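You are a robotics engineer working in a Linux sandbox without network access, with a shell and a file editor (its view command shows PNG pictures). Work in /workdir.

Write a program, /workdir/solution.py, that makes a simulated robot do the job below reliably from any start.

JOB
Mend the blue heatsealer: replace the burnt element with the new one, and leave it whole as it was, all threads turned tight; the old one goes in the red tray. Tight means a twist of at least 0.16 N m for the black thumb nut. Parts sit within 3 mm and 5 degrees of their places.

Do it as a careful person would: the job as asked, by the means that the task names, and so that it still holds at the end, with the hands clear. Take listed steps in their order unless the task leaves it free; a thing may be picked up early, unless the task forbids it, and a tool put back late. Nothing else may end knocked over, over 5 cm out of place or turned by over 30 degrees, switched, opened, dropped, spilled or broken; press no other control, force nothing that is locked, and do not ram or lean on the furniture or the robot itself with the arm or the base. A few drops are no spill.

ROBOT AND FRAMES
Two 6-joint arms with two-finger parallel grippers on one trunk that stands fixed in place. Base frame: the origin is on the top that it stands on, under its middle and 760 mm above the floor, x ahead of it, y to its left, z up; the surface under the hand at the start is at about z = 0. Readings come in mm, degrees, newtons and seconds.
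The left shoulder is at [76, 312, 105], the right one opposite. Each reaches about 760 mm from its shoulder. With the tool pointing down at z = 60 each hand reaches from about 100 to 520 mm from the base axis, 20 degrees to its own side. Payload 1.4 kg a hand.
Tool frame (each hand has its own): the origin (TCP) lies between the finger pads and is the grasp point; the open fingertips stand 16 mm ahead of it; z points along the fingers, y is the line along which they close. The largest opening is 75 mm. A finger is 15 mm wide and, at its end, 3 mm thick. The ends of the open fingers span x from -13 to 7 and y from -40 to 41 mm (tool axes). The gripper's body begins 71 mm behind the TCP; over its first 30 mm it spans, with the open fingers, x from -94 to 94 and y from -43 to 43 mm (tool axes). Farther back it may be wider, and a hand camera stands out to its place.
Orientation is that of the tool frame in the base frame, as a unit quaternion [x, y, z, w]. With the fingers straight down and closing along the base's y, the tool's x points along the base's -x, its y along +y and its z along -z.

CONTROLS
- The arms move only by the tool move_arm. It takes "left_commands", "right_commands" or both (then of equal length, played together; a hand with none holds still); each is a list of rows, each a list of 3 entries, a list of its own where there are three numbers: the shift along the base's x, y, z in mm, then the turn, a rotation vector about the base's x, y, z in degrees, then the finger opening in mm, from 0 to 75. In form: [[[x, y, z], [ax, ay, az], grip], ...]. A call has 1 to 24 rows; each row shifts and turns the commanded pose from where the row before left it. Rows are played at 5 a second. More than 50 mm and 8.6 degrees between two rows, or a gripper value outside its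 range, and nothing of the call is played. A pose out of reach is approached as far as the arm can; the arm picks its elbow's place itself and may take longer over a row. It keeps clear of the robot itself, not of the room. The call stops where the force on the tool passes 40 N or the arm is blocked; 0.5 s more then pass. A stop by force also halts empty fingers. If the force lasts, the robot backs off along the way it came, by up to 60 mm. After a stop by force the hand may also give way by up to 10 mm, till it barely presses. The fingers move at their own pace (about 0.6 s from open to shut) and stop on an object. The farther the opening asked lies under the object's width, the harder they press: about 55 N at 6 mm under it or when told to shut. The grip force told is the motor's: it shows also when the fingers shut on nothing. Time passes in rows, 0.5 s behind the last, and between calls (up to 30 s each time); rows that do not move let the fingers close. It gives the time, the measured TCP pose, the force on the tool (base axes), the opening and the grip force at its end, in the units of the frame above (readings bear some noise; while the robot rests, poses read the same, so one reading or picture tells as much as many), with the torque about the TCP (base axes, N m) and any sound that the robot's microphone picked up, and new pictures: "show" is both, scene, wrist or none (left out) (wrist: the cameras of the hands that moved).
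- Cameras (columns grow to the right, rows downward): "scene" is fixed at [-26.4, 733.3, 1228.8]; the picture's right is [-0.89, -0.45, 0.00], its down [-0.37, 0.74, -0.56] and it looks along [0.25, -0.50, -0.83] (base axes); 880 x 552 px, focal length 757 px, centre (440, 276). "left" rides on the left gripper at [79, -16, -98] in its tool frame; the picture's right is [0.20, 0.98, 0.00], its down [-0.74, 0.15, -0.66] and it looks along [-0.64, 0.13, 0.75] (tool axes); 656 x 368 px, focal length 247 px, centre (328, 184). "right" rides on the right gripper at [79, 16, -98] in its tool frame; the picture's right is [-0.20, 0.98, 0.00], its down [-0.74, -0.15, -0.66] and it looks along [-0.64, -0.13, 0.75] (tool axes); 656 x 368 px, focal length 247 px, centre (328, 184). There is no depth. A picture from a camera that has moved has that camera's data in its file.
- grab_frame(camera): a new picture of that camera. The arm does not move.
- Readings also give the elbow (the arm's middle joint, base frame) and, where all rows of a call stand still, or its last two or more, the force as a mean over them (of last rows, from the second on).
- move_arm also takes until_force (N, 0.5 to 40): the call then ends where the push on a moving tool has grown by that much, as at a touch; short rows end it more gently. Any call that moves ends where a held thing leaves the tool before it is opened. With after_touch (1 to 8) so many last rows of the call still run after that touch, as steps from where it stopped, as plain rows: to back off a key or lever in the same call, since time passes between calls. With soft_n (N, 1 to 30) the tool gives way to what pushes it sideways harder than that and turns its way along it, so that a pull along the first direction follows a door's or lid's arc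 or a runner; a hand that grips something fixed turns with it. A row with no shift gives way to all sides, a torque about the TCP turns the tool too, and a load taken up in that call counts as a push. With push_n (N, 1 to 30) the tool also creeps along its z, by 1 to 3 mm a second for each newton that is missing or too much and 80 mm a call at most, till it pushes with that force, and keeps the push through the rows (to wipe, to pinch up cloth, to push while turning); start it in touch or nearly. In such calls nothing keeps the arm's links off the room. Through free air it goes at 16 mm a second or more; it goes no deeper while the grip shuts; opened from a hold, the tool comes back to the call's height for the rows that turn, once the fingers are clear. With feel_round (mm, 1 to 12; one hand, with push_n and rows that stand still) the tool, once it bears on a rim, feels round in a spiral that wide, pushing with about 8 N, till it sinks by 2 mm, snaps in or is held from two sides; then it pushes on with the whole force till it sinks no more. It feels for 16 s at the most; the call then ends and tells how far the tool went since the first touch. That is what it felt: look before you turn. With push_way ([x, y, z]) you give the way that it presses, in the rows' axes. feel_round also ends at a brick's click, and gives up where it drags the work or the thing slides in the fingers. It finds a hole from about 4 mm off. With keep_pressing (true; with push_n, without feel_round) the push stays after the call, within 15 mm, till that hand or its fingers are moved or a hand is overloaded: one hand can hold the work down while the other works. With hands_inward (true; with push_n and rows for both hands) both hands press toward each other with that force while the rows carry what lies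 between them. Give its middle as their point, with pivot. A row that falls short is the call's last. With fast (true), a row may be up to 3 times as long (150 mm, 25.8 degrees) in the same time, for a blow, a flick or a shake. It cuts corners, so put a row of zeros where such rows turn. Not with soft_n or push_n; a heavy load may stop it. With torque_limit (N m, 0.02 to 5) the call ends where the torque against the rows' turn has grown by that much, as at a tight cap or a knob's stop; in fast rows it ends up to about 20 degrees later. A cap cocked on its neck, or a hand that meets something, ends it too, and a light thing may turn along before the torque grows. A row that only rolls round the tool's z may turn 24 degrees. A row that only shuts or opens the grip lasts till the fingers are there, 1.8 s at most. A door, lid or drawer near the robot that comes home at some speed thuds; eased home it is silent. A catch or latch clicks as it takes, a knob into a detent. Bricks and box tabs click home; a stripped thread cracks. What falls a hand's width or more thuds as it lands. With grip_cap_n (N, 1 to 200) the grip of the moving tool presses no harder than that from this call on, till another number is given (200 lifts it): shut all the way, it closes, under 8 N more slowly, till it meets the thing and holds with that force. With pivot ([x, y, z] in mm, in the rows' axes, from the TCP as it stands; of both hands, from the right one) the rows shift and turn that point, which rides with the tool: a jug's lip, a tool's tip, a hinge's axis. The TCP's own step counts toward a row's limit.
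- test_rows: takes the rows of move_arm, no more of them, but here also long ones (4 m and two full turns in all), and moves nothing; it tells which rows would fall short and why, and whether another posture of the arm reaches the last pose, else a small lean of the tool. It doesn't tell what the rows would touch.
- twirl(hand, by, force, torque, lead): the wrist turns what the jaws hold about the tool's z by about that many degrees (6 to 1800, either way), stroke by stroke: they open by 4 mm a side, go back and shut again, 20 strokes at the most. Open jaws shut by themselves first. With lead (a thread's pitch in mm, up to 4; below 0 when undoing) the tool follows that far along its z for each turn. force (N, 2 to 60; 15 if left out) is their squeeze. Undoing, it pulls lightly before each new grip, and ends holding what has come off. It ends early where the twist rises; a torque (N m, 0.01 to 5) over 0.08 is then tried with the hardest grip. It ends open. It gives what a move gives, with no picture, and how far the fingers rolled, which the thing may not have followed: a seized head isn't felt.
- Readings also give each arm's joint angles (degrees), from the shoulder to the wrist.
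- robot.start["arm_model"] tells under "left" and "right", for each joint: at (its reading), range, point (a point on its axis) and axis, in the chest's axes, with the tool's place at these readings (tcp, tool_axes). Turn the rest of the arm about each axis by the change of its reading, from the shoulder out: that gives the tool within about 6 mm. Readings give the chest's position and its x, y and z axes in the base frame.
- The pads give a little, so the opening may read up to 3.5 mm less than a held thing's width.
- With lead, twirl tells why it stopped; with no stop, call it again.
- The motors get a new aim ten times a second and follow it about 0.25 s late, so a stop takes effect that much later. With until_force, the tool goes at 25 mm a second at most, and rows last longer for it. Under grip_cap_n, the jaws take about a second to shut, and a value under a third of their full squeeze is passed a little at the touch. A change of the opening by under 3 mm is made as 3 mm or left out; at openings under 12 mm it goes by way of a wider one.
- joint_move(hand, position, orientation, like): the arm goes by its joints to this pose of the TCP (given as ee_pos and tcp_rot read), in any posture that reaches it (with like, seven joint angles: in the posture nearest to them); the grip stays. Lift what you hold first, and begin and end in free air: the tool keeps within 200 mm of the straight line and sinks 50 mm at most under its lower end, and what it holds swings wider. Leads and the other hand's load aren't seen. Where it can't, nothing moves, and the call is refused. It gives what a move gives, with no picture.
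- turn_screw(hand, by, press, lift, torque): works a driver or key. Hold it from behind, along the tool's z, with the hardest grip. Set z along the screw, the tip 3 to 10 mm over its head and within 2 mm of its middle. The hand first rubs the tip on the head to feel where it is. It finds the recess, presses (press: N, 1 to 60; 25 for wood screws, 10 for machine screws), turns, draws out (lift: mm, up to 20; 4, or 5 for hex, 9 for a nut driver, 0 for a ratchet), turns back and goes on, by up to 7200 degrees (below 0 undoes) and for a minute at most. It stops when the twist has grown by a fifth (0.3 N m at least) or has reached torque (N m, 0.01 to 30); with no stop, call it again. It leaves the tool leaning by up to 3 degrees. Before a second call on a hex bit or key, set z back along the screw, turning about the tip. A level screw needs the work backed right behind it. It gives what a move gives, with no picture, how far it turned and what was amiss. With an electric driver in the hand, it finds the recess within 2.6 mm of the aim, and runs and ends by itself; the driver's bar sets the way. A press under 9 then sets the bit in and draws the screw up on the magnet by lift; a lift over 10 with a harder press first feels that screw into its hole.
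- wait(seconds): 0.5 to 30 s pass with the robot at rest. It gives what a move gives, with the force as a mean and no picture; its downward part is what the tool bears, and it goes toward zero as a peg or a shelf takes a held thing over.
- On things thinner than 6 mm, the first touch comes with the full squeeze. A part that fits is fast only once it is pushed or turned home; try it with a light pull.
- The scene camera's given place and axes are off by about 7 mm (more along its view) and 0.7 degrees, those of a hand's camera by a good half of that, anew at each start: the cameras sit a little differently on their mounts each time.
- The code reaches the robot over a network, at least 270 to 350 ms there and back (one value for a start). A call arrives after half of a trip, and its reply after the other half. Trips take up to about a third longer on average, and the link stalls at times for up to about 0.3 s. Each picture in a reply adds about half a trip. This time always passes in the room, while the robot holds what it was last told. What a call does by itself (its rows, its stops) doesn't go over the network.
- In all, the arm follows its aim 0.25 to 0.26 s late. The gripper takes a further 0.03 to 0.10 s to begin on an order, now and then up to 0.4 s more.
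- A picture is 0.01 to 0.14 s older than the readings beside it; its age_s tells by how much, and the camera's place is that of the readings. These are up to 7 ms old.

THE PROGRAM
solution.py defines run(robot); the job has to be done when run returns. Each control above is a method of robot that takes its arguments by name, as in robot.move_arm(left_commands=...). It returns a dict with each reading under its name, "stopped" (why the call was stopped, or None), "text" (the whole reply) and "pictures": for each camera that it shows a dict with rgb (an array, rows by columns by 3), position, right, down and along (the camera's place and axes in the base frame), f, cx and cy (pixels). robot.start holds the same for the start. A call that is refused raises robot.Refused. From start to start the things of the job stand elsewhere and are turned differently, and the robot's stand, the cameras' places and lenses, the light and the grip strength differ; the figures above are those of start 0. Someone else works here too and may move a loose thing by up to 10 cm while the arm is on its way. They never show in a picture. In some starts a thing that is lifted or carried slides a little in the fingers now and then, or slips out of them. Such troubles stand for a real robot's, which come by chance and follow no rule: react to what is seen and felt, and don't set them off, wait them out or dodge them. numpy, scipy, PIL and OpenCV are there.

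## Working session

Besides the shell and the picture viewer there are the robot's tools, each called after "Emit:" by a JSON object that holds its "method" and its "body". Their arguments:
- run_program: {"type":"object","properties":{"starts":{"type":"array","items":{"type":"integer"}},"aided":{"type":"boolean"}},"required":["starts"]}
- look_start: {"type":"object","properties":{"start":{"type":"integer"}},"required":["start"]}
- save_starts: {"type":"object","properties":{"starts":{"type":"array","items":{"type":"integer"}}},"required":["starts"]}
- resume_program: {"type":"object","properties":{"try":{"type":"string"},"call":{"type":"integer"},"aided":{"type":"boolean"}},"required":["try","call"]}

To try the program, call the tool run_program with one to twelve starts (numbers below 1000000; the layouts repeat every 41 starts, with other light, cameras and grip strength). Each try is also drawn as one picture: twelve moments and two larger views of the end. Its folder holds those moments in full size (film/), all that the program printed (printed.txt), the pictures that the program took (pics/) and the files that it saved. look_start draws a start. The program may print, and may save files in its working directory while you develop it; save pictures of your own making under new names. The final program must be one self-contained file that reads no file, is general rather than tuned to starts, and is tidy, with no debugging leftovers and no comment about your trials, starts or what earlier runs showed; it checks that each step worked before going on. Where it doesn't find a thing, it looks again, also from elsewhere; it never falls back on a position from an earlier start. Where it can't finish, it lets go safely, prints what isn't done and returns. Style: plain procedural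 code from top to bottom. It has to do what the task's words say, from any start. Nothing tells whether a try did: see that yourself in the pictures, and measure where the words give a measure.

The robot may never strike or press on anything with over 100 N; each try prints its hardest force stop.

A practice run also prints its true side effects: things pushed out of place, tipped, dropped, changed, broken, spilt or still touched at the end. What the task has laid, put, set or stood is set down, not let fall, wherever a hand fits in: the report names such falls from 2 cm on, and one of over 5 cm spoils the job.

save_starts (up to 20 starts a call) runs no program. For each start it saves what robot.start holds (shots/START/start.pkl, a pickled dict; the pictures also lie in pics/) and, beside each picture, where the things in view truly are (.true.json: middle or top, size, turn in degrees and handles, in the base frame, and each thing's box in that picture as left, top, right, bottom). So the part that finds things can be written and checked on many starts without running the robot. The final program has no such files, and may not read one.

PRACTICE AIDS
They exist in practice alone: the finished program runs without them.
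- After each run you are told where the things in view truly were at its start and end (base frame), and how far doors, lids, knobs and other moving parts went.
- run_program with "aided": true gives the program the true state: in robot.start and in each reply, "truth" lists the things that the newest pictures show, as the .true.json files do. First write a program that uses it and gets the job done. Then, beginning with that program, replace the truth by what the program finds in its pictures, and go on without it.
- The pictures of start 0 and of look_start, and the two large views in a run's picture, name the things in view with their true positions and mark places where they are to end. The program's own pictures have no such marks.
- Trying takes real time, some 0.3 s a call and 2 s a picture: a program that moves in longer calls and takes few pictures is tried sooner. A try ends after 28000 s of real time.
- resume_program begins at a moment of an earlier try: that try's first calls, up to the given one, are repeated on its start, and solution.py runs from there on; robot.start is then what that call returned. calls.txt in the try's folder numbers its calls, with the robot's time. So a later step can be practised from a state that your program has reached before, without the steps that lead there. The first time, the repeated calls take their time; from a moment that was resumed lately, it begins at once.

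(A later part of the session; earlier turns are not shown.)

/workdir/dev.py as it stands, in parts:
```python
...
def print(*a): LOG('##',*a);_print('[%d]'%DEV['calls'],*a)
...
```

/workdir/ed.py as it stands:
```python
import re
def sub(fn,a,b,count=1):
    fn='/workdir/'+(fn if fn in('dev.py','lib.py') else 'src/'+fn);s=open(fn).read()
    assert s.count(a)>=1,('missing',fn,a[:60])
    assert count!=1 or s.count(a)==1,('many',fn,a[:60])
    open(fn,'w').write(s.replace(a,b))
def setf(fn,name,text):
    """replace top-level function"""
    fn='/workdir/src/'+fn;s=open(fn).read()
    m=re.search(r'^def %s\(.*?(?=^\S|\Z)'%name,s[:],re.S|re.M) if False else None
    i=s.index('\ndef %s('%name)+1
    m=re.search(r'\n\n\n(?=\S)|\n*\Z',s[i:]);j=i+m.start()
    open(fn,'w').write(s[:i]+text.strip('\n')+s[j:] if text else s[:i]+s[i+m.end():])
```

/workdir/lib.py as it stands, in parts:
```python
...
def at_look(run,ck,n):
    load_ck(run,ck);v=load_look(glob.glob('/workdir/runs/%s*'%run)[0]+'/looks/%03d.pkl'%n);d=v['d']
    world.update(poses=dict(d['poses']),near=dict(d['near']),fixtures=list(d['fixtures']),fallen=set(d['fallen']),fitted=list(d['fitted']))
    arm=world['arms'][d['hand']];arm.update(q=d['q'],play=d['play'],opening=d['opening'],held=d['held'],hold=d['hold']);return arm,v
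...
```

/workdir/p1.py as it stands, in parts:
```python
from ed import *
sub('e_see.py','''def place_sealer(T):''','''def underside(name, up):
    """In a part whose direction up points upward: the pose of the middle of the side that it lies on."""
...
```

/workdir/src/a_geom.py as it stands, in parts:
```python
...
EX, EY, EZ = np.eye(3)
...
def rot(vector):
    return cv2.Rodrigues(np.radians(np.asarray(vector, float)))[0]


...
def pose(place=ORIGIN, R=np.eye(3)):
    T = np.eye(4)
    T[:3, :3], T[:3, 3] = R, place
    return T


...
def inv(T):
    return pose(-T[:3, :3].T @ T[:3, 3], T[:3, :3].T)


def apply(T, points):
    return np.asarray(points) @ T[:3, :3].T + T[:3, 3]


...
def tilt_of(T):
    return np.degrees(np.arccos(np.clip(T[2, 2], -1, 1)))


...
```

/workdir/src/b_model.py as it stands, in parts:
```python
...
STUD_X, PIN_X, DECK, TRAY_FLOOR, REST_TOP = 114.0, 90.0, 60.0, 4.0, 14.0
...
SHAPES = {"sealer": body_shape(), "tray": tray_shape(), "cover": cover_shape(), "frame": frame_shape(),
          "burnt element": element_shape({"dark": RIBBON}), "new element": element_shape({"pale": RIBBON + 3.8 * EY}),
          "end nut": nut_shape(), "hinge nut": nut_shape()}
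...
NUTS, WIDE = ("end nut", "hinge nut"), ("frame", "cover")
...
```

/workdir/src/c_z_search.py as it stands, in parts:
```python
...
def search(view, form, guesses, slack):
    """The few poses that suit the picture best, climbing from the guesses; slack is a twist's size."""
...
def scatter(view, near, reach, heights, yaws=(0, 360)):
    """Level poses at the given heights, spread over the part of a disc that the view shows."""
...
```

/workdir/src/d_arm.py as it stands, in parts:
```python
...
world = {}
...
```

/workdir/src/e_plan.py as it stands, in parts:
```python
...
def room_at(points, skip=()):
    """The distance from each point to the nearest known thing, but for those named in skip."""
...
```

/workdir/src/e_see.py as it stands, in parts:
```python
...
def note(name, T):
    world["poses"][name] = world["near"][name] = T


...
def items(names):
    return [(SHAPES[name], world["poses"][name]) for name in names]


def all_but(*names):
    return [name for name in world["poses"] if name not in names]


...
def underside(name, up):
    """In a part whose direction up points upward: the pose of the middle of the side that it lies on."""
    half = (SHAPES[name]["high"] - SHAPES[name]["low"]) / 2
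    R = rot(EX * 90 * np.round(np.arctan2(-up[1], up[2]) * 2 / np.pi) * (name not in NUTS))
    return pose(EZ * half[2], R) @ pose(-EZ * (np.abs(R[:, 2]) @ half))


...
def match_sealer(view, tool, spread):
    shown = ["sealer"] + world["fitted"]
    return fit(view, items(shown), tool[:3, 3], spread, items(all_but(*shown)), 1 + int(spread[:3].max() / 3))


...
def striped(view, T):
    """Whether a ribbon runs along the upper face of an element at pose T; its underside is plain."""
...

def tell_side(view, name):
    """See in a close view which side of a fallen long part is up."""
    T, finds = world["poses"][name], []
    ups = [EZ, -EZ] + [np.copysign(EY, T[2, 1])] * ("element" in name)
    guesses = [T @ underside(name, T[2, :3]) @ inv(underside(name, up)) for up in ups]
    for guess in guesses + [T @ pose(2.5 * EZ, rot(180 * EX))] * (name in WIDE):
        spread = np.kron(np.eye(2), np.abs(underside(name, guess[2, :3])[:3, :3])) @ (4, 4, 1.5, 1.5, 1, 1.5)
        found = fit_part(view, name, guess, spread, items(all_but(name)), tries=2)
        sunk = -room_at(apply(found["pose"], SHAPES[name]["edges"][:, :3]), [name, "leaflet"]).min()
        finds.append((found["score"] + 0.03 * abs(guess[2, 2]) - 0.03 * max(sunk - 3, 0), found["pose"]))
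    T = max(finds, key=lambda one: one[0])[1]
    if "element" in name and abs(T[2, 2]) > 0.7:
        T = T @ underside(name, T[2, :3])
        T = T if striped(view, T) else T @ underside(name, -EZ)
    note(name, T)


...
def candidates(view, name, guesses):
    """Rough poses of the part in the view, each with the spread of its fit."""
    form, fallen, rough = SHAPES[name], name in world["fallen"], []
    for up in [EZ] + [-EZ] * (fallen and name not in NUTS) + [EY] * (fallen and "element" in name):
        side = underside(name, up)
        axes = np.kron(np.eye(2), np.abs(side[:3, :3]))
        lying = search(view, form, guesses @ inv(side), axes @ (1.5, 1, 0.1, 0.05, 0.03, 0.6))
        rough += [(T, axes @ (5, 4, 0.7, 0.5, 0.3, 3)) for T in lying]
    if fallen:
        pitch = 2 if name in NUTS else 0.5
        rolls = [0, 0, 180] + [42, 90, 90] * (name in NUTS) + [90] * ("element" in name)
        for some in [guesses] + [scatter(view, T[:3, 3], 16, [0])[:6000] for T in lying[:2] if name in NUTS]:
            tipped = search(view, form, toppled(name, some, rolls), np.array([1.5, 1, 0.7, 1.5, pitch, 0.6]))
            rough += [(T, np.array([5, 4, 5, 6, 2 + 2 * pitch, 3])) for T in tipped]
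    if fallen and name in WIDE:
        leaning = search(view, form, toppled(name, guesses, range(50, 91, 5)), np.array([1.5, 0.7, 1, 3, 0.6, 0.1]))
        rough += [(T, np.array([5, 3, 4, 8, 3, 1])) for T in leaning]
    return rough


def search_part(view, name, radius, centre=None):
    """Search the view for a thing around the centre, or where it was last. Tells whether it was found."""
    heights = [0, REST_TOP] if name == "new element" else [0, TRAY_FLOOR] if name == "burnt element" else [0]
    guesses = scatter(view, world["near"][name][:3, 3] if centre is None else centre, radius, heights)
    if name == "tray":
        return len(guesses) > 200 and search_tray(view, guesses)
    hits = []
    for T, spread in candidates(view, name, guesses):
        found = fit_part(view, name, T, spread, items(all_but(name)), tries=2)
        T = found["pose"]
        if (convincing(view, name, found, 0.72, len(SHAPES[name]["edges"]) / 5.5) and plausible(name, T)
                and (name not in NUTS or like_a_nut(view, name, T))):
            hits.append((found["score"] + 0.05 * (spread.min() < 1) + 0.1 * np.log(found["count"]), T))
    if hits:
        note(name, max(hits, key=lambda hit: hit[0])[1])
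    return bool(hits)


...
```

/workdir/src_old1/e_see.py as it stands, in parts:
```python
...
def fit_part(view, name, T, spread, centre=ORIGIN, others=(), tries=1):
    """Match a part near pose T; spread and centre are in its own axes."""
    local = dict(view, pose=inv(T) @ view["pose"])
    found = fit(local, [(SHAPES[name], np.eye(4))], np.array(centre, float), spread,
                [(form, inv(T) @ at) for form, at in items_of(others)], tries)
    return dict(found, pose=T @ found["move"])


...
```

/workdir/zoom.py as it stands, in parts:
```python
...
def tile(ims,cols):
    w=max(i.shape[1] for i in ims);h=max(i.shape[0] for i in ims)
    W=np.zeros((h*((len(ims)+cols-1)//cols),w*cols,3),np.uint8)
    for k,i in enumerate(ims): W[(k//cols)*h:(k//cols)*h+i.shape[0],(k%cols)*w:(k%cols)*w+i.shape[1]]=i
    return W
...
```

```bash
cd /workdir && cp -r src src_old7 && cat > e1.py <<'E'
from ed import *
setf('e_see.py','toppled','''
def strewn(view, near, reach, heights=(0,)):
    """Level guesses at these heights over the table, and on the sealer's deck where that is in the way."""
    guesses = scatter(view, near, reach, heights)
    x, y, _ = apply(inv(world["poses"]["sealer"]), guesses[:, :3, 3]).T
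    guesses[(np.abs(y) < 42) & (np.abs(x - 25) < 160), 2, 3] = DECK
    return guesses


def toppled(name, guesses, rolls):
    """The level guesses, each rolled by one of these angles; the upright ones lie aslant on top of something."""
    rng, count = np.random.default_rng(0), len(guesses)
    half = (SHAPES[name]["high"] - SHAPES[name]["low"]) / 2
    roll = rng.choice(rolls, count)
    pitch = rng.uniform(0, 35, count) * (rng.random(count) < 0.5) * rng.random(count) * (roll == 0)
    under = rng.uniform(0, 20, count) * (rng.random(count) < 0.6) * (roll == 0)
    lie = np.tile(np.eye(4), (count, 1, 1))
    lie[:, :3, :3] = Rotation.from_euler("xy", np.c_[roll, pitch], degrees=True).as_matrix()
    lie[:, 2, 3] = under + np.abs(lie[:, 2, :3]) @ half
    return guesses @ lie @ pose(-EZ * half[2])
''')
sub('e_see.py','[scatter(view, T[:3, 3], 16, [0])[:6000] for','[strewn(view, T[:3, 3], 16)[:6000] for')
sub('e_see.py','guesses = scatter(view, world["near"][name][:3, 3] if centre is None else centre, radius, heights)','guesses = strewn(view, world["near"][name][:3, 3] if centre is None else centre, radius, heights)')
E
python e1.py; grep -n "INJECT\|SEARCH\|##" runs/050_start303/log.txt | sed -n 1,200p | awk 'NR>=1' | grep -n "burnt" | head -40; cat t64.py
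```

```text
21:216:[255|580] ## INJECT drop burnt element 2/47 (-5.4 2.4 89.4|0.2 0.3 -1.9)
22:217:[257|582] ## trouble: the burnt element slipped out of the fingers
23:219:[259|585]     SEARCH burnt element None [([335.0, 32.0, 66.0], -91.0, 90)] {5s cpu}
24:221:[261|594]     SEARCH burnt element None [([335.0, 32.0, 66.0], -91.0, 90)] {5s cpu}
25:223:[263|604]     SEARCH burnt element None [([335.0, 32.0, 66.0], -91.0, 90)] {4s cpu}
26:225:[265|612]     SEARCH burnt element None [([335.0, 32.0, 66.0], -91.0, 90)] {5s cpu}
27:227:[267|620]     SEARCH burnt element (12.3 123.8 5.4|90.0 0.1 -0.1) [([335.0, 32.0, 66.0], -91.0, 90)] {5s cpu}
28:229:[269|628]     SEARCH burnt element (53.5 113.3 12.4|108.3 2.0 -179.0) [([335.0, 32.0, 66.0], -91.0, 90)] {6s cpu}
29:231:[271|639]     SEARCH burnt element None [([335.0, 32.0, 66.0], -91.0, 90)] {6s cpu}
30:233:[273|649]     SEARCH burnt element None [([335.0, 32.0, 66.0], -91.0, 90)] {6s cpu}
31:235:[275|658]     SEARCH burnt element None [([335.0, 32.0, 66.0], -91.0, 90)] {4s cpu}
32:237:[277|666]     SEARCH burnt element None [([335.0, 32.0, 66.0], -91.0, 90)] {6s cpu}
33:239:[279|676]     SEARCH burnt element None [([335.0, 32.0, 66.0], -91.0, 90)] {5s cpu}
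34:241:[281|685]     SEARCH burnt element None [([335.0, 32.0, 66.0], -91.0, 90)] {6s cpu}
35:243:[283|695]     SEARCH burnt element None [([335.0, 32.0, 66.0], -91.0, 90)] {6s cpu}
36:245:[285|705]     SEARCH burnt element None [([335.0, 32.0, 66.0], -91.0, 90)] {5s cpu}
37:247:[287|714]     SEARCH burnt element None [([335.0, 32.0, 66.0], -91.0, 90)] {6s cpu}
38:249:[289|724]     SEARCH burnt element None [([335.0, 32.0, 66.0], -91.0, 90)] {6s cpu}
39:251:[291|733]     SEARCH burnt element None [([335.0, 32.0, 66.0], -91.0, 90)] {6s cpu}
40:253:[293|744]     SEARCH burnt element None [([335.0, 32.0, 66.0], -91.0, 90)] {5s cpu}
41:255:[295|753]     SEARCH burnt element None [([335.0, 32.0, 66.0], -91.0, 90)] {5s cpu}
42:257:[297|764]     SEARCH burnt element None [([335.0, 32.0, 66.0], -91.0, 90)] {6s cpu}
43:259:[299|773]     SEARCH burnt element None [([335.0, 32.0, 66.0], -91.0, 90)] {7s cpu}
44:261:[301|783]     SEARCH burnt element None [([335.0, 32.0, 66.0], -91.0, 90)] {7s cpu}
45:263:[303|794]     SEARCH burnt element None [([335.0, 32.0, 66.0], -91.0, 90)] {7s cpu}
46:265:[305|803]     SEARCH burnt element None [([335.0, 32.0, 66.0], -91.0, 90)] {7s cpu}
47:267:[307|814]     SEARCH burnt element None [([335.0, 32.0, 66.0], -91.0, 90)] {7s cpu}
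48:268:[307|814] ## trouble: the burnt element is nowhere to be seen
49:270:[309|826]     SEARCH burnt element None [([335.0, 32.0, 66.0], -91.0, 90)] {5s cpu}
50:272:[311|835]     SEARCH burnt element None [([335.0, 32.0, 66.0], -91.0, 90)] {6s cpu}
51:274:[313|846]     SEARCH burnt element None [([335.0, 32.0, 66.0], -91.0, 90)] {5s cpu}
52:276:[315|854]     SEARCH burnt element None [([335.0, 32.0, 66.0], -91.0, 90)] {5s cpu}
53:278:[317|862]     SEARCH burnt element None [([335.0, 32.0, 66.0], -91.0, 90)] {5s cpu}
54:280:[319|870]     SEARCH burnt element None [([335.0, 32.0, 66.0], -91.0, 90)] {4s cpu}
55:282:[321|878]     SEARCH burnt element None [([335.0, 32.0, 66.0], -91.0, 90)] {5s cpu}
56:284:[323|886]     SEARCH burnt element None [([335.0, 32.0, 66.0], -91.0, 90)] {6s cpu}
57:286:[325|895]     SEARCH burnt element None [([335.0, 32.0, 66.0], -91.0, 90)] {5s cpu}
58:288:[327|904]     SEARCH burnt element None [([335.0, 32.0, 66.0], -91.0, 90)] {6s cpu}
59:290:[329|914]     SEARCH burnt element None [([335.0, 32.0, 66.0], -91.0, 90)] {6s cpu}
60:292:[331|924]     SEARCH burnt element None [([335.0, 32.0, 66.0], -91.0, 90)] {6s cpu}
from lib import *
import time,re
TN={'frame':'clamp frame','cover':'brown element cover'}
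jobs=[]
for run in sorted(glob.glob('runs/0[2-9]*')):
    if not os.path.exists(run+'/log.txt') or not glob.glob(run+'/ck_*.pkl'): continue
    n=None;k=0
    for l in open(run+'/log.txt'):
        m=re.search(r'look (\d+) sealer',l)
        if m: n=int(m[1])
        m=re.search(r'SEARCH (frame|cover) ',l)
        if m and k<7 and os.path.exists(run+'/looks/%03d.pkl'%n): jobs.append((run[5:],n,m[1]));k+=1
jobs=sorted(set(jobs));print(len(jobs))
for run,n,name in jobs[int(sys.argv[1])::2]:
    ck=sorted(glob.glob('runs/%s/ck_*.pkl'%run))[-1].split('ck_')[1][:-4]
    try: arm,v=at_look(run,ck,n)
    except Exception as e: print(run,n,e);continue
    d=v['d'];tool=v['pose']@inv(d['mount'])
    f=match_sealer(v,tool,np.array([5,5,5,1.5,1.5,1.5]))
    if f['share']>0.68: v['pose']=inv(f['move'])@v['pose']
    world['poses'].pop(name,None);world['fallen'].add(name);world['refuted']=[]
    tr=[t for t in d['truth'] or [] if t['name']==TN[name]];se=[t for t in d['truth'] or [] if t['name']=='blue heatsealer']
    if not tr or not se: continue
    S=flat(se[0]['centre'][0]+6,se[0]['centre'][1]-116,0,90);c=apply(world['poses']['sealer']@inv(S),tr[0]['centre'])
    t=time.process_time()
    g=scatter(v,world['near'][name][:3,3],200,[0]);out=[]
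    for T,sp in candidates(v,name,g):
        f=fit_part(v,name,T,sp,items(all_but(name)),tries=2);T=f['pose']
        if convincing(v,name,f,0.72,60) and plausible(name,T):
            ok=np.linalg.norm(apply(T,EZ*5)-c)<12 and abs(tilt_of(T)-tr[0]['tilt'])<12
            out.append((float(round(f['score']+0.05*(sp.min()<1)+0.1*np.log(f['count']),2)),'OK' if ok else 'XX',float(round(f['share'],2)),f['count'],round(tilt_of(T))))
    out.sort(reverse=True)
    print(run,n,name,tr[0]['tilt'],[o for o in out if o[1]=='OK'][:1],[o for o in out if o[1]=='XX'][:2],'WRONG' if out and out[0][1]=='XX' else '',flush=True)
```

```bash
cd /workdir && grep -v "swing\|creep\|sealer sp" runs/050_start306/log.txt | awk '/INJECT drop end nut/{c++} c>=1' | sed -n 1,130p | cut -c1-200
```

```text
[538|1036] ## INJECT drop end nut 8/11 (-136.7 3.1 91.6|0.1 -0.1 -60.2)
[540|1039] ## trouble: the end nut slipped out of the fingers
[542|1042]   span -57 123
[544|1045]     SEARCH end nut (-253.7 1.8 15.5|178.7 -4.6 15.4) [([304.0, 224.0, 8.0], -91.0, 0), ([397.0, -215.0, 8.0], -3.0, 180)] {5s cpu}
[546|1054]     SEARCH end nut (-254.0 1.6 15.0|-177.4 2.7 -164.2) [([304.0, 224.0, 8.0], -91.0, 0), ([397.0, -215.0, 8.0], -3.0, 180)] {5s cpu}
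[546|1054]   grip end nut x -0 pitch 171 at (-254.0 1.6 15.0|-179.3 3.7 163.8) {5s cpu}
[548|1069]     check end nut True 0.73 n42 (-254.4 2.6 14.9|-179.4 3.6 163.8) [([304.0, 224.0, 8.0], -91.0, 0), ([397.0, -215.0, 8.0], -3.0, 180)]
[550|1072]     check end nut True 0.64 n40 (-254.0 2.8 15.0|-179.2 3.4 163.8) [([304.0, 224.0, 8.0], -91.0, 0), ([397.0, -215.0, 8.0], -3.0, 180)]
[555|1079]     held end nut 0.66 n33 (-253.6 1.3 20.0|-179.9 3.3 163.8) slid [-0.8 -0.5  0.6 -0.   0.   0. ] [([304.0, 224.0, 8.0], -91.0, 0), ([399.0, -216.0, 13.0], -2.0, 180)]
[555|1079]   took end nut opening 24.1 {7 calls}
[555|1079] ## trouble: the end nut has to be gripped anew
[556|1085]   carried to (-190.0 20.0 19.3|180.0 53.7 144.4) at (-191.2 20.5 30.7|179.9 53.2 144.2) {1 calls}
[557|1086]     held end nut 0.53 n33 (-191.9 19.1 31.5|179.9 53.5 143.9) slid [0. 0. 0. 0. 0. 0.] [([304.0, 224.0, 8.0], -91.0, 0), ([384.0, -150.0, 27.0], -27.0, 130)]
[562|1094]     check end nut True 0.62 n37 (-191.6 23.3 14.1|180.0 53.7 144.2) [([304.0, 224.0, 8.0], -91.0, 0), ([387.0, -142.0, 8.0], -21.0, 180)]
[562|1094]   released {3 calls}
[562|1094]   span -57 123
[562|1094]   grip end nut x -7 pitch 136 at (-191.6 23.3 14.1|180.0 53.7 144.3)
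[562|1094]   plan 4
[564|1100]     check end nut False 0.62 n42 (-189.5 21.5 17.6|-179.9 53.7 144.2) [([304.0, 224.0, 8.0], -91.0, 0), ([387.0, -142.0, 8.0], -21.0, 180)]
[564|1100]     check end nut True 0.65 n44 (-190.1 22.0 18.5|-179.6 53.8 144.2) [([304.0, 224.0, 8.0], -91.0, 0), ([387.0, -142.0, 8.0], -21.0, 180)]
[566|1102]     check end nut True 0.69 n45 (-190.4 22.0 18.1|-179.6 53.8 144.2) [([304.0, 224.0, 8.0], -91.0, 0), ([387.0, -142.0, 8.0], -21.0, 180)]
[570|1109]     held end nut 0.66 n33 (-189.7 21.6 22.3|-179.8 53.6 143.9) slid [ 1.3  0.1  2.4 -0.1 -0.   0. ] [([304.0, 224.0, 8.0], -91.0, 0), ([386.0, -142.0, 14.0], -21.0, 180)]
[570|1109]   took end nut opening 24.1 {6 calls}
[570|1109] ## trouble: the end nut has to be gripped anew
[571|1113]   carried to (-190.0 20.0 12.6|-180.0 88.7 144.4) at (-191.5 20.9 27.5|-173.1 88.2 151.1) {1 calls}
[572|1114]     held end nut 0.53 n26 (-191.1 21.0 27.4|-172.3 88.2 151.9) slid [0. 0. 0. 0. 0. 0.] [([304.0, 224.0, 8.0], -91.0, 0), ([388.0, -142.0, 28.0], -23.0, 146)]
[577|1122]     check end nut False 0.52 n37 (-189.9 20.0 10.4|176.5 89.0 140.8) [([304.0, 224.0, 8.0], -91.0, 0), ([391.0, -139.0, 8.0], -21.0, 180)]
[577|1122]     check end nut False 0.52 n39 (-189.9 19.9 10.2|12.5 89.7 -23.0) [([304.0, 224.0, 8.0], -91.0, 0), ([391.0, -139.0, 8.0], -21.0, 180)]
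[577|1122]     SEARCH end nut (-179.1 11.2 17.3|-179.5 -1.0 82.7) [([304.0, 224.0, 8.0], -91.0, 0), ([391.0, -139.0, 8.0], -21.0, 180)] {5s cpu}
[577|1122] ## trouble: the end nut did not stay where it was put
[579|1131]   span -57 123
[579|1131]   grip end nut x 8 pitch 147 at (-179.1 11.2 17.3|179.9 -1.1 115.4) {5s cpu}
[581|1139]     check end nut True 0.84 n68 (-177.4 10.9 17.8|-180.0 -1.2 115.4) [([304.0, 224.0, 8.0], -91.0, 0), ([391.0, -139.0, 8.0], -21.0, 180)]
[583|1142]     check end nut True 0.88 n70 (-177.4 11.3 17.8|180.0 -1.2 115.4) [([304.0, 224.0, 8.0], -91.0, 0), ([391.0, -139.0, 8.0], -21.0, 180)]
[587|1149]     held end nut 0.87 n44 (-176.8 10.6 25.7|179.9 -1.2 115.4) slid [-0.2  0.1  0.8 -0.2  0.  -0. ] [([304.0, 224.0, 8.0], -91.0, 0), ([391.0, -138.0, 17.0], -20.0, 180)]
[587|1149]   took end nut opening 24.1 {6 calls}
[587|1149] ## trouble: the end nut has to be gripped anew
[589|1158]   carried to (-235.0 10.0 17.3|180.0 -68.1 47.1) at (-235.8 8.1 32.3|179.8 -67.4 47.5) {2 calls}
[590|1160]     held end nut 0.87 n48 (-235.8 8.2 32.4|179.8 -67.3 47.6) slid [ 0.3 -0.3 -0.1 -0.  -0.   0. ] [([304.0, 224.0, 8.0], -91.0, 0), ([387.0, -193.0, 26.0], -110.0, 114)]
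[595|1167]     check end nut False 0.06 n6 (-235.0 10.9 22.2|-179.6 -68.2 46.9) [([304.0, 224.0, 8.0], -91.0, 0), ([375.0, -175.0, 8.0], -82.0, 180)]
[595|1167]     check end nut False 0.57 n43 (-219.4 17.1 32.1|-179.5 -67.2 46.9) [([304.0, 224.0, 8.0], -91.0, 0), ([375.0, -175.0, 8.0], -82.0, 180)]
[595|1167]     SEARCH end nut (-212.5 24.4 1.1|0.1 -0.2 155.7) [([304.0, 224.0, 8.0], -91.0, 0), ([375.0, -175.0, 8.0], -82.0, 180)] {5s cpu}
[595|1167] ## trouble: the end nut did not stay where it was put
[597|1176]   span -57 123
[597|1176]   grip end nut x -1 pitch 10 at (-212.5 24.4 1.1|-0.2 0.1 -68.7)
[597|1176]   plan 4
[599|1182]     check end nut True 0.72 n42 (-213.6 28.6 0.3|-0.2 -0.1 -68.7) [([304.0, 224.0, 8.0], -91.0, 0), ([375.0, -175.0, 8.0], -82.0, 180)]
[601|1184]     check end nut True 0.68 n43 (-213.6 28.4 0.1|-0.2 0.2 -68.7) [([304.0, 224.0, 8.0], -91.0, 0), ([375.0, -175.0, 8.0], -82.0, 180)]
[605|1191]     held end nut 0.86 n35 (-213.7 27.2 6.6|-0.1 0.1 -68.7) slid [ 1.3 -0.1 -1.  -0.1  0.   0. ] [([304.0, 224.0, 8.0], -91.0, 0), ([376.0, -175.0, 16.0], -83.0, 180)]
[605|1191]   took end nut opening 24.1 {6 calls}
[606|1196]   carried to (-114.0 0.0 83.5|0.0 0.0 -57.2) at (-113.7 -1.0 93.1|0.1 -0.5 -57.4) {1 calls}
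[608|1199]     held end nut 0.86 n35 (-113.7 0.9 81.8|-0.3 0.4 -57.1) slid [ 0.3 -0.1 -0.4 -0.2 -0.   0. ] [([304.0, 224.0, 8.0], -91.0, 0), ([401.0, -75.0, 92.0], -71.0, 180)]
[613|1205]     held end nut 0.84 n34 (-113.3 -0.3 79.2|-0.0 -0.2 -57.2) slid [ 0.  -0.  -0.  -0.2  0.  -0. ] [([304.0, 224.0, 8.0], -91.0, 0), ([403.0, -75.0, 90.0], -71.0, 180)]
[626|1220]     held end nut 0.86 n35 (-114.3 0.2 75.0|-0.1 -0.4 -57.1) slid [ 0.2 -0.1 -0.2 -0.2  0.  -0. ] [([304.0, 224.0, 8.0], -91.0, 0), ([402.0, -76.0, 86.0], -71.0, 179)]
[641|1237]     held end nut 0.93 n38 (-113.7 -0.9 74.7|-0.1 -0.3 -57.2) slid [ 0.1 -0.1 -0.1 -0.2  0.  -0. ] [([304.0, 224.0, 8.0], -91.0, 0), ([402.0, -75.0, 86.0], -72.0, 179)]
[655|1253]     held end nut 0.93 n37 (-112.4 -0.2 74.9|-0.0 -0.5 -57.3) slid [-0.   0.   0.  -0.1  0.   0. ] [([304.0, 224.0, 8.0], -91.0, 0), ([402.0, -74.0, 86.0], -72.0, 179)]
[666|1266]     held end nut 0.91 n37 (-114.6 0.1 75.0|0.0 -0.1 -57.2) slid [-0.  0.  0.  0.  0.  0.] [([304.0, 224.0, 8.0], -91.0, 0), ([402.0, -76.0, 86.0], -72.0, 179)]
[680|1282]     held end nut 0.88 n36 (-113.1 -1.7 74.7|-0.1 -0.5 -57.3) slid [ 0.2 -0.1 -0.2 -0.1  0.  -0. ] [([304.0, 224.0, 8.0], -91.0, 0), ([403.0, -75.0, 86.0], -72.0, 179)]
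[689|1293]     held end nut 0.86 n34 (-114.9 2.4 68.8|0.0 0.4 -57.0) slid [-0.2  0.1  0.3 -0.1  0.   0. ] [([304.0, 224.0, 8.0], -91.0, 0), ([400.0, -76.0, 79.0], -71.0, 179)]
[689|1293]   sink (7.0, 7.0) True {73 calls} {4s cpu}
[693|1298]     held end nut 0.86 n34 (-114.6 1.7 70.0|0.0 0.4 -57.1) slid [-0.3  0.   0.2  0.   0.   0. ] [([304.0, 224.0, 8.0], -91.0, 0), ([400.0, -76.0, 80.0], -72.0, 179)]
[693|1298]   sink (4.8, 4.8) True {4 calls}
[696|1303]     check end nut False 0.47 n30 (-116.0 5.5 69.3|-0.1 0.2 -57.1) [([304.0, 224.0, 8.0], -91.0, 0), ([400.0, -76.0, 73.0], -71.0, 180)]
[696|1303]     check end nut True 0.62 n36 (-116.4 7.0 68.6|0.4 0.2 -57.1) [([304.0, 224.0, 8.0], -91.0, 0), ([400.0, -76.0, 73.0], -71.0, 180)]
[696|1303]   released {3 calls}
[696|1303] ## trouble: the end nut does not sit right
[696|1303]   span -57 123
[696|1303]   grip end nut x -1 pitch 10 at (-116.4 7.0 68.6|0.4 0.2 -56.9)
[698|1306]     check end nut False 0.56 n33 (-116.5 7.2 68.3|0.5 0.3 -56.9) [([304.0, 224.0, 8.0], -91.0, 0), ([400.0, -76.0, 73.0], -71.0, 180)]
[698|1306]     check end nut True 0.85 n51 (-115.4 4.0 64.8|0.6 2.1 -56.9) [([304.0, 224.0, 8.0], -91.0, 0), ([400.0, -76.0, 73.0], -71.0, 180)]
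[700|1309]     check end nut True 0.80 n52 (-115.9 4.2 64.0|0.7 2.3 -56.9) [([304.0, 224.0, 8.0], -91.0, 0), ([400.0, -76.0, 73.0], -71.0, 180)]
[705|1316]     held end nut 0.79 n34 (-114.8 1.5 70.5|-0.0 -0.0 -57.0) slid [ 2.6 -0.2  0.5 -0.   0.   0. ] [([304.0, 224.0, 8.0], -91.0, 0), ([400.0, -76.0, 82.0], -71.0, 180)]
[705|1316]   took end nut opening 24.1 {7 calls}
[706|1319]   carried to (-114.0 0.0 83.5|0.0 0.0 -57.2) at (-113.7 -0.5 92.8|-0.1 -0.3 -57.1) {1 calls}
[708|1322]     held end nut 0.82 n35 (-114.1 -0.2 79.9|-0.1 0.3 -57.2) slid [ 0.2 -0.1 -0.2 -0.   0.  -0. ] [([304.0, 224.0, 8.0], -91.0, 0), ([402.0, -76.0, 91.0], -72.0, 180)]
[709|1323]     held end nut 0.79 n34 (-114.0 -0.4 79.4|-0.1 0.3 -57.2) slid [ 0.3 -0.  -0.3 -0.   0.  -0. ] [([304.0, 224.0, 8.0], -91.0, 0), ([402.0, -76.0, 91.0], -72.0, 180)]
[718|1334]     held end nut 0.79 n34 (-113.6 -0.1 74.1|-0.0 -0.1 -57.3) slid [ 0.  -0.1 -0.  -0.1  0.  -0. ] [([304.0, 224.0, 8.0], -91.0, 0), ([401.0, -75.0, 86.0], -72.0, 180)]
[718|1334]   sink (7.0, 7.0) True {9 calls}
[722|1339]     held end nut 0.79 n34 (-113.7 -0.5 73.7|0.0 -0.5 -57.2) slid [-0.1 -0.   0.1 -0.1  0.  -0. ] [([304.0, 224.0, 8.0], -91.0, 0), ([402.0, -75.0, 86.0], -72.0, 179)]
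[736|1356]     held end nut 0.79 n34 (-113.6 -0.7 73.8|-0.0 -0.5 -57.3) slid [ 0.1 -0.  -0.2 -0.   0.  -0. ] [([304.0, 224.0, 8.0], -91.0, 0), ([402.0, -75.0, 86.0], -72.0, 179)]
[750|1371]     held end nut 0.86 n36 (-113.4 -0.8 73.7|-0.1 -0.6 -57.3) slid [-0.1 -0.   0.2 -0.1  0.  -0. ] [([304.0, 224.0, 8.0], -91.0, 0), ([402.0, -75.0, 86.0], -72.0, 180)]
[764|1387]     held end nut 0.88 n37 (-113.7 -0.4 73.8|0.0 -0.3 -57.2) slid [ 0. -0. -0.  0.  0. -0.] [([304.0, 224.0, 8.0], -91.0, 0), ([402.0, -75.0, 86.0], -72.0, 180)]
[778|1403]     held end nut 0.83 n34 (-113.6 -0.7 73.9|-0.1 -0.3 -57.2) slid [-0.1  0.1  0.2 -0.1  0.   0. ] [([304.0, 224.0, 8.0], -91.0, 0), ([402.0, -75.0, 86.0], -72.0, 180)]
[792|1419]     held end nut 0.88 n37 (-113.3 -0.6 73.8|0.1 -0.6 -57.1) slid [ 0.2 -0.  -0.2  0.   0.  -0. ] [([304.0, 224.0, 8.0], -91.0, 0), ([402.0, -75.0, 86.0], -72.0, 179)]
[806|1435]     held end nut 0.88 n37 (-112.9 -0.5 73.7|-0.2 -0.3 -57.2) slid [ 0.1 -0.  -0.1  0.1  0.  -0. ] [([304.0, 224.0, 8.0], -91.0, 0), ([402.0, -75.0, 86.0], -72.0, 180)]
[820|1451]     held end nut 0.86 n36 (-113.1 -0.6 73.9|0.3 -0.4 -57.2) slid [-0.1 -0.   0.1  0.   0.  -0. ] [([304.0, 224.0, 8.0], -91.0, 0), ([402.0, -75.0, 86.0], -72.0, 179)]
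[820|1451]   sink (4.8, 4.8) False {102 calls} {5s cpu}
[822|1455]     held end nut 0.86 n36 (-113.3 -0.6 80.7|0.2 0.2 -57.2) slid [ 0.2 -0.  -0.2  0.   0.  -0. ] [([304.0, 224.0, 8.0], -91.0, 0), ([402.0, -75.0, 93.0], -72.0, 179)]
[828|1462]     held end nut 0.81 n34 (-113.3 -1.1 80.9|0.2 -0.4 -57.1) slid [ 0.1  0.  -0.1  0.   0.   0. ] [([304.0, 224.0, 8.0], -91.0, 0), ([402.0, -75.0, 93.0], -72.0, 179)]
[837|1472]     held end nut 0.81 n34 (-114.6 0.3 73.1|0.1 -0.1 -57.3) slid [-0.2  0.   0.2  0.   0.   0. ] [([304.0, 224.0, 8.0], -91.0, 0), ([401.0, -76.0, 85.0], -72.0, 179)]
[837|1472]   sink (7.0, 7.0) True {8 calls}
[841|1477]     held end nut 0.88 n36 (-115.4 1.5 66.4|-0.2 0.6 -57.4) slid [-1.   0.1  1.2 -0.3 -0.   0. ] [([304.0, 224.0, 8.0], -91.0, 0), ([400.0, -76.0, 77.0], -72.0, 179)]
[841|1477]   sink (4.8, 4.8) True {4 calls}
[844|1482]     check end nut True 0.65 n38 (-115.7 3.6 65.9|-0.2 0.5 -57.4) [([304.0, 224.0, 8.0], -91.0, 0), ([400.0, -76.0, 73.0], -72.0, 180)]
[844|1482]   released {3 calls}
[844|1482] ## trouble: the end nut does not sit right
[846|1486]   span -57 123
[846|1486]   grip end nut x -1 pitch 10 at (-115.7 3.6 65.9|-0.2 0.5 -57.1)
[848|1488]     check end nut True 0.86 n54 (-115.7 3.6 65.3|0.1 0.9 -57.1) [([304.0, 224.0, 8.0], -91.0, 0), ([400.0, -76.0, 73.0], -72.0, 180)]
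[850|1491]     check end nut True 0.71 n47 (-115.7 3.7 64.8|0.1 0.9 -57.1) [([304.0, 224.0, 8.0], -91.0, 0), ([400.0, -76.0, 73.0], -72.0, 180)]
[859|1502]     held end nut 0.84 n34 (-115.1 2.3 73.0|0.0 -0.0 -57.1) slid [ 1.  -0.  -0.8 -0.   0.   0. ] [([304.0, 224.0, 8.0], -91.0, 0), ([401.0, -76.0, 83.0], -72.0, 180)]
[859|1502]   took end nut opening 24.1 {11 calls}
[860|1505]   carried to (-114.0 0.0 83.5|0.0 0.0 -57.2) at (-113.6 -1.3 92.8|0.0 -0.3 -57.3) {1 calls}
[862|1507]     held end nut 0.86 n34 (-114.2 -0.5 82.5|-0.1 0.3 -57.3) slid [ 0.3 -0.1 -0.4 -0.1  0.   0. ] [([304.0, 224.0, 8.0], -91.0, 0), ([403.0, -75.0, 92.0], -72.0, 180)]
[864|1510]     held end nut 0.86 n35 (-113.6 -0.3 76.9|-0.0 0.2 -57.2) slid [ 0.3 -0.  -0.4 -0.   0.  -0. ] [([304.0, 224.0, 8.0], -91.0, 0), ([403.0, -75.0, 87.0], -72.0, 180)]
[886|1534]     held end nut 0.88 n35 (-114.5 -0.3 75.0|-0.0 -0.6 -57.2) slid [-0.  -0.1  0.  -0.1  0.  -0. ] [([304.0, 224.0, 8.0], -91.0, 0), ([402.0, -76.0, 86.0], -72.0, 179)]
[905|1556]     held end nut 0.91 n36 (-114.0 -0.6 75.1|-0.1 -0.4 -57.3) slid [-0.1 -0.1  0.1 -0.1  0.  -0. ] [([304.0, 224.0, 8.0], -91.0, 0), ([403.0, -75.0, 86.0], -72.0, 180)]
[925|1579]     held end nut 0.86 n35 (-112.6 -1.1 75.5|0.0 -0.5 -57.4) slid [-0.3  0.2  0.3  0.   0.   0. ] [([304.0, 224.0, 8.0], -91.0, 0), ([404.0, -74.0, 86.0], -72.0, 179)]
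[937|1593]     held end nut 0.88 n35 (-113.7 -0.5 75.3|-0.0 -0.5 -57.2) slid [ 0.1 -0.1 -0.1 -0.1  0.   0. ] [([304.0, 224.0, 8.0], -91.0, 0), ([403.0, -75.0, 86.0], -72.0, 179)]
[954|1612]     held end nut 0.86 n35 (-113.6 -0.8 75.2|-0.1 -0.3 -57.2) slid [ 0.2 -0.1 -0.2 -0.   0.  -0. ] [([304.0, 224.0, 8.0], -91.0, 0), ([403.0, -75.0, 86.0], -72.0, 180)]
[974|1634]     held end nut 0.86 n35 (-114.1 0.8 75.3|-0.0 -0.4 -57.3) slid [-0.  -0.   0.  -0.1  0.  -0. ] [([304.0, 224.0, 8.0], -91.0, 0), ([401.0, -75.0, 86.0], -72.0, 179)]
[994|1657]     held end nut 0.86 n35 (-112.9 0.2 75.1|-0.1 -0.3 -57.3) slid [ 0.   0.1 -0.  -0.   0.  -0. ] [([304.0, 224.0, 8.0], -91.0, 0), ([402.0, -74.0, 86.0], -72.0, 180)]
[1013|1678]     held end nut 0.88 n36 (-114.5 -2.2 75.1|-0.0 -0.4 -57.3) slid [-0.  -0.1  0.1 -0.1  0.  -0. ] [([304.0, 224.0, 8.0], -91.0, 0), ([404.0, -76.0, 86.0], -72.0, 179)]
[1013|1678]   sink (7.0, 7.0) False {135 calls} {5s cpu}
[1015|1682]     held end nut 0.79 n33 (-114.2 -1.3 84.8|-0.3 0.0 -57.2) slid [0.  0.1 0.  0.  0.  0. ] [([304.0, 224.0, 8.0], -91.0, 0), ([404.0, -75.0, 95.0], -72.0, 179)]
[1018|1686]     held end nut 0.84 n34 (-113.7 0.2 77.3|-0.1 0.2 -57.3) slid [-0.1 -0.   0.1 -0.   0.  -0. ] [([304.0, 224.0, 8.0], -91.0, 0), ([402.0, -75.0, 87.0], -72.0, 179)]
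[1042|1713]     held end nut 0.93 n37 (-114.2 -2.3 74.9|-0.1 -0.7 -57.3) slid [ 0.2 -0.1 -0.2 -0.   0.   0. ] [([304.0, 224.0, 8.0], -91.0, 0), ([404.0, -76.0, 86.0], -72.0, 179)]
[1062|1735]     held end nut 0.88 n36 (-113.4 -0.1 75.1|-0.0 -0.3 -57.4) slid [ 0.1 -0.  -0.1 -0.   0.  -0. ] [([304.0, 224.0, 8.0], -91.0, 0), ([402.0, -75.0, 86.0], -72.0, 179)]
[1080|1756]     held end nut 0.88 n36 (-113.2 -0.5 74.9|-0.1 -0.4 -57.2) slid [ 0.1 -0.1 -0.1 -0.   0.  -0. ] [([304.0, 224.0, 8.0], -91.0, 0), ([402.0, -75.0, 86.0], -72.0, 179)]
[1099|1777]     held end nut 0.91 n37 (-113.6 -0.8 74.9|-0.0 -0.4 -57.2) slid [ 0.1 -0.  -0.1 -0.   0.  -0. ] [([304.0, 224.0, 8.0], -91.0, 0), ([403.0, -75.0, 86.0], -72.0, 179)]
[1119|1800]     held end nut 0.91 n37 (-113.4 -1.4 74.8|-0.1 -0.3 -57.3) slid [ 0.1 -0.1 -0.1 -0.   0.  -0. ] [([304.0, 224.0, 8.0], -91.0, 0), ([403.0, -75.0, 86.0], -72.0, 179)]
[1138|1821]     held end nut 0.91 n37 (-113.7 -0.4 75.0|-0.1 -0.5 -57.3) slid [ 0.  -0.  -0.  -0.1  0.  -0. ] [([304.0, 224.0, 8.0], -91.0, 0), ([402.0, -75.0, 86.0], -72.0, 179)]
[1150|1835]     held end nut 0.86 n34 (-112.0 1.7 75.1|-0.1 -0.1 -57.2) slid [-0.2  0.1  0.2 -0.1  0.   0. ] [([304.0, 224.0, 8.0], -91.0, 0), ([400.0, -73.0, 86.0], -72.0, 179)]
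[1168|1856]     held end nut 0.86 n34 (-115.5 -1.5 75.1|-0.1 -0.4 -57.2) slid [-0.2  0.1  0.2 -0.   0.   0. ] [([304.0, 224.0, 8.0], -91.0, 0), ([404.0, -77.0, 86.0], -72.0, 179)]
[1168|1856]   sink (7.0, 7.0) False {136 calls} {6s cpu}
[1168|1856] ## trouble: the end nut does not go on
[1169|1861]   carried to (-190.0 10.0 0.0|0.0 0.0 -66.2) at (-191.4 9.2 10.1|-0.2 0.0 -66.1) {1 calls}
[1170|1862]     held end nut 0.86 n35 (-192.5 9.4 8.3|-0.3 0.3 -66.2) slid [-0.1  0.   0.1  0.1  0.   0. ] [([304.0, 224.0, 8.0], -91.0, 0), ([393.0, -154.0, 18.0], -81.0, 179)]
[1170|1862]     SEARCH tray (-311.7 -43.3 0.0|0.0 0.0 92.8) [([440.0, -272.0, 11.0], 3.0, 0)]
[1175|1871]     check end nut True 0.80 n48 (-188.7 8.6 -2.0|0.2 0.1 -66.4) [([304.0, 224.0, 8.0], -91.0, 0), ([393.0, -150.0, 8.0], -81.0, 180)]
```

```bash
cd /workdir && cat > e2.py <<'E'
from ed import *
setf('e_see.py','tell_side','''
def other_sides(view, name, T):
    """Poses of the part, with other sides up, that look much like pose T in this view."""
    if name in NUTS:
        sight_line = apply(T, 10 * EZ) - view["pose"][:3, 3]
        flipped = pose(-5.3 * T[2, 2] * sight_line / sight_line[2]) @ T @ pose(21.3 * EZ, rot(180 * EX))
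        return [T] + [flipped] * bool(abs(T[2, 2]) > 0.9)
    ups = [EZ, -EZ] + [np.copysign(EY, T[2, 1])] * ("element" in name)
    guesses = [T @ underside(name, T[2, :3]) @ inv(underside(name, up)) for up in ups]
    return guesses + [T @ pose(2.5 * EZ, rot(180 * EX))] * (name in WIDE)


def tell_side(view, name):
    """See in a close view which side of a fallen part is up."""
    finds = []
    for guess in other_sides(view, name, world["poses"][name]):
        spread = np.kron(np.eye(2), np.abs(underside(name, guess[2, :3])[:3, :3])) @ (4, 4, 1.5, 1.5, 1, 1.5)
        found = fit_part(view, name, guess, spread, items(all_but(name)), tries=2)
        sunk = -room_at(apply(found["pose"], SHAPES[name]["edges"][:, :3]), [name, "leaflet"]).min()
        finds.append((found["score"] + 0.03 * abs(guess[2, 2]) - 0.03 * max(sunk - 3, 0), found["pose"]))
    T = max(finds, key=lambda one: one[0])[1]
    if "element" in name and abs(T[2, 2]) > 0.7:
        T = T @ underside(name, T[2, :3])
        T = T if striped(view, T) else T @ underside(name, -EZ)
    note(name, T)
''')
sub('e_see.py','flipped = pose(-5.3 * T[2, 2] * sight_line / sight_line[2])','flipped = pose(-5.3 * T[2, 2] * sight_line / sight_line[2])')
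E
python e2.py; cat > t71.py <<'E'
from lib import *
import re
# every close look at a loose nut in the stress runs: which side wins, starting from either side
jobs=[]
for run in sorted(glob.glob('runs/0[3-5]*')):
    if not os.path.exists(run+'/log.txt') or not glob.glob(run+'/ck_*.pkl'): continue
    n=None;k=0;prev=''
    for l in open(run+'/log.txt'):
        m=re.search(r'look (\d+) sealer',l)
        if m: n=int(m[1])
        m=re.search(r'check (end nut|hinge nut) True .*?\((.*?)\|',l)
        if m and 'grip' in prev and os.path.exists(run+'/looks/%03d.pkl'%n): jobs.append((run[5:],n,m[1],l))
        if 'sealer sp' not in l and 'plan' not in l: prev=l
print(len(jobs))
for run,n,name,l in jobs:
    ck=sorted(glob.glob('runs/%s/ck_*.pkl'%run))[-1].split('ck_')[1][:-4]
    try: arm,v=at_look(run,ck,n)
    except Exception as e: continue
    if name not in world['fallen'] and hash(run)%6: continue
    d=v['d'];tool=v['pose']@inv(d['mount'])
    f=match_sealer(v,tool,np.array([2,2,2,.5,.5,.5]))
    if f['share']>0.68 and f['count']>50: v['pose']=inv(f['move'])@v['pose']
    T=world['poses'][name]
    tr=sorted([t for t in d['truth'] or [] if t['name']=='black thumb nut'],key=lambda t:np.linalg.norm(t['centre']-T[:3,3]))
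    if not tr: continue
    out=[]
    for g in other_sides(v,name,T):
        f=fit_part(v,name,g,(4,4,1.5,1.5,1,1.5),items(all_but(name)),tries=2);out.append((round(tilt_of(f['pose'])),float(round(f['score'],2)),float(round(f['share'],2)),f['count']))
    tell_side(v,name);t=tilt_of(world['poses'][name])
    print(run,n,name,'true',tr[0]['tilt'],out,'' if abs(t-tr[0]['tilt'])<25 else 'WRONG',flush=True)
E
python t71.py
```

```text
136
030_start4 15 end nut true 0 [(0, 0.77, 0.83, 37), (180, 0.3, 0.35, 25)] 
031_start4 15 end nut true 0 [(0, 0.73, 0.84, 49), (180, 0.33, 0.38, 35)] 
032_start22 89 hinge nut true 0 [(0, 0.75, 0.79, 55), (180, 0.38, 0.41, 34)] 
032_start22 91 hinge nut true 0 [(0, 0.82, 0.88, 56), (180, 0.41, 0.47, 38)] 
032_start22 122 hinge nut true 0 [(1, 0.85, 0.95, 57), (180, 0.37, 0.43, 36)] 
033_start17 15 end nut true 0 [(0, 0.82, 0.85, 52), (180, 0.39, 0.43, 35)] 
033_start17 76 end nut true 0 [(0, 0.76, 0.8, 49), (180, 0.35, 0.39, 34)] 
033_start24 69 end nut true 0 [(0, 0.81, 0.85, 49), (180, 0.42, 0.46, 42)] 
033_start24 83 hinge nut true 0 [(3, 0.85, 0.91, 57), (177, 0.61, 0.7, 55)] 
037_start104 68 end nut true 0 [(0, 0.79, 0.84, 51), (180, 0.44, 0.53, 44)] 
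037_start104 81 hinge nut true 0 [(1, 0.79, 0.89, 53), (180, 0.45, 0.55, 46)] 
037_start131 72 end nut true 0 [(0, 0.78, 0.86, 54), (180, 0.28, 0.31, 30)] 
037_start131 85 hinge nut true 0 [(1, 0.8, 0.88, 54), (179, 0.29, 0.34, 30)] 
037_start37 69 end nut true 0 [(0, 0.82, 0.87, 54), (180, 0.38, 0.42, 41)] 
037_start37 88 hinge nut true 41 [(44, 0.75, 0.82, 42)] 
037_start37 93 hinge nut true 0 [(0, 0.83, 0.92, 55), (180, 0.33, 0.37, 31)] 
045_start209 68 end nut true 0 [(1, 0.89, 0.94, 58), (180, 0.45, 0.5, 42)] 
045_start209 81 hinge nut true 0 [(0, 0.82, 0.91, 54), (180, 0.35, 0.4, 38)] 
045_start211 26 hinge nut true 0 [(0, 0.66, 0.77, 45), (180, 0.32, 0.38, 33)] 
045_start214 27 hinge nut true 0 [(0, 0.73, 0.78, 49), (180, 0.43, 0.54, 45)] 
045_start214 78 end nut true 0 [(0, 0.77, 0.84, 50), (180, 0.37, 0.44, 36)] 
045_start214 91 hinge nut true 0 [(0, 0.81, 0.88, 52), (180, 0.39, 0.46, 39)] 
045_start215 68 end nut true 0 [(1, 0.82, 0.88, 53), (180, 0.38, 0.45, 41)] 
045_start215 81 hinge nut true 0 [(1, 0.85, 0.93, 57), (180, 0.3, 0.33, 30)] 
045_start216 75 end nut true 0 [(0, 0.76, 0.82, 50), (180, 0.39, 0.44, 42)] 
045_start216 88 hinge nut true 0 [(0, 0.79, 0.88, 50), (180, 0.28, 0.31, 27)] 
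046_start211 84 hinge nut true 0 [(1, 0.84, 0.87, 53), (179, 0.53, 0.58, 51)] 
047_start218 107 hinge nut true 0 [(0, 0.85, 0.93, 56), (180, 0.44, 0.51, 45)] 
047_start221 16 end nut true 0 [(0, 0.8, 0.85, 50), (180, 0.4, 0.45, 37)] 
047_start223 26 hinge nut true 180 [(179, 0.69, 0.74, 60), (1, 0.4, 0.47, 33)] 
047_start223 27 hinge nut true 180 [(180, 0.84, 0.9, 69), (1, 0.31, 0.36, 26)] 
047_start223 94 hinge nut true 90 [(97, 0.62, 0.66, 38)] 
047_start223 95 hinge nut true 90 [(97, 0.65, 0.71, 39)] 
047_start223 101 hinge nut true 41 [(41, 0.74, 0.79, 43)] 
047_start229 98 end nut true 0 [(1, 0.8, 0.85, 49), (180, 0.36, 0.42, 42)] 
047_start229 111 hinge nut true 0 [(1, 0.8, 0.88, 53), (180, 0.38, 0.46, 39)] 
047_start232 88 end nut true 0 [(0, 0.84, 0.89, 55), (180, 0.39, 0.43, 41)] 
047_start232 107 hinge nut true 0 [(0, 0.78, 0.84, 51), (180, 0.28, 0.31, 27)] 
047_start234 15 end nut true 0 [(0, 0.84, 0.89, 54), (180, 0.39, 0.47, 42)] 
047_start234 26 hinge nut true 0 [(0, 0.53, 0.65, 36), (180, 0.26, 0.32, 23)] 
050_start300 26 hinge nut true 0 [(0, 0.76, 0.85, 52), (180, 0.29, 0.35, 32)] 
050_start300 109 hinge nut true 0 [(0, 0.79, 0.87, 53), (180, 0.28, 0.31, 30)] 
050_start301 17 end nut true 0 [(0, 0.83, 0.87, 51), (180, 0.42, 0.45, 42)] 
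050_start301 28 hinge nut true 0 [(0, 0.78, 0.85, 51), (180, 0.31, 0.35, 30)] 
050_start301 83 end nut true 0 [(1, 0.88, 0.93, 56), (180, 0.36, 0.41, 40)] 
050_start301 96 hinge nut true 0 [(0, 0.81, 0.92, 57), (180, 0.36, 0.44, 41)] 
050_start303 26 hinge nut true 90 [(36, 0.64, 0.73, 36)] WRONG
050_start303 27 hinge nut true 90 [(36, 0.69, 0.81, 40)] WRONG
050_start304 25 hinge nut true 0 [(0, 0.71, 0.81, 51), (180, 0.32, 0.4, 38)] 
050_start304 95 hinge nut true 0 [(0, 0.77, 0.89, 53), (180, 0.47, 0.63, 52)] 
050_start304 101 hinge nut true 0 [(2, 0.8, 0.85, 53), (178, 0.47, 0.57, 43)] 
050_start305 16 end nut true 0 [(0, 0.83, 0.88, 52), (180, 0.38, 0.44, 40)] 
050_start305 89 end nut true 0 [(0, 0.8, 0.87, 54), (180, 0.37, 0.43, 41)] 
050_start306 103 end nut true 180 [(176, 0.67, 0.72, 42), (4, 0.7, 0.75, 28)] WRONG
050_start306 113 end nut true 180 [(179, 0.82, 0.84, 68), (1, 0.71, 0.74, 49)] 
050_start306 118 end nut true 180 [(0, 0.64, 0.7, 42), (180, 0.8, 0.85, 67)] 
050_start308 15 end nut true 0 [(0, 0.78, 0.81, 48), (180, 0.38, 0.43, 42)] 
050_start308 26 hinge nut true 0 [(0, 0.77, 0.88, 54), (180, 0.34, 0.42, 37)] 
050_start308 127 end nut true 0 [(0, 0.8, 0.85, 50), (180, 0.32, 0.36, 36)] 
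050_start308 141 hinge nut true 0 [(0, 0.79, 0.88, 54), (180, 0.29, 0.36, 33)] 
050_start309 15 end nut true 0 [(0, 0.83, 0.88, 52), (180, 0.32, 0.36, 36)] 
050_start309 88 end nut true 0 [(0, 0.76, 0.79, 49), (180, 0.37, 0.43, 37)] 
050_start310 15 end nut true 0 [(0, 0.73, 0.79, 48), (180, 0.32, 0.35, 34)] 
050_start311 93 end nut true 0 [(0, 0.76, 0.84, 51), (180, 0.32, 0.38, 34)] 
```

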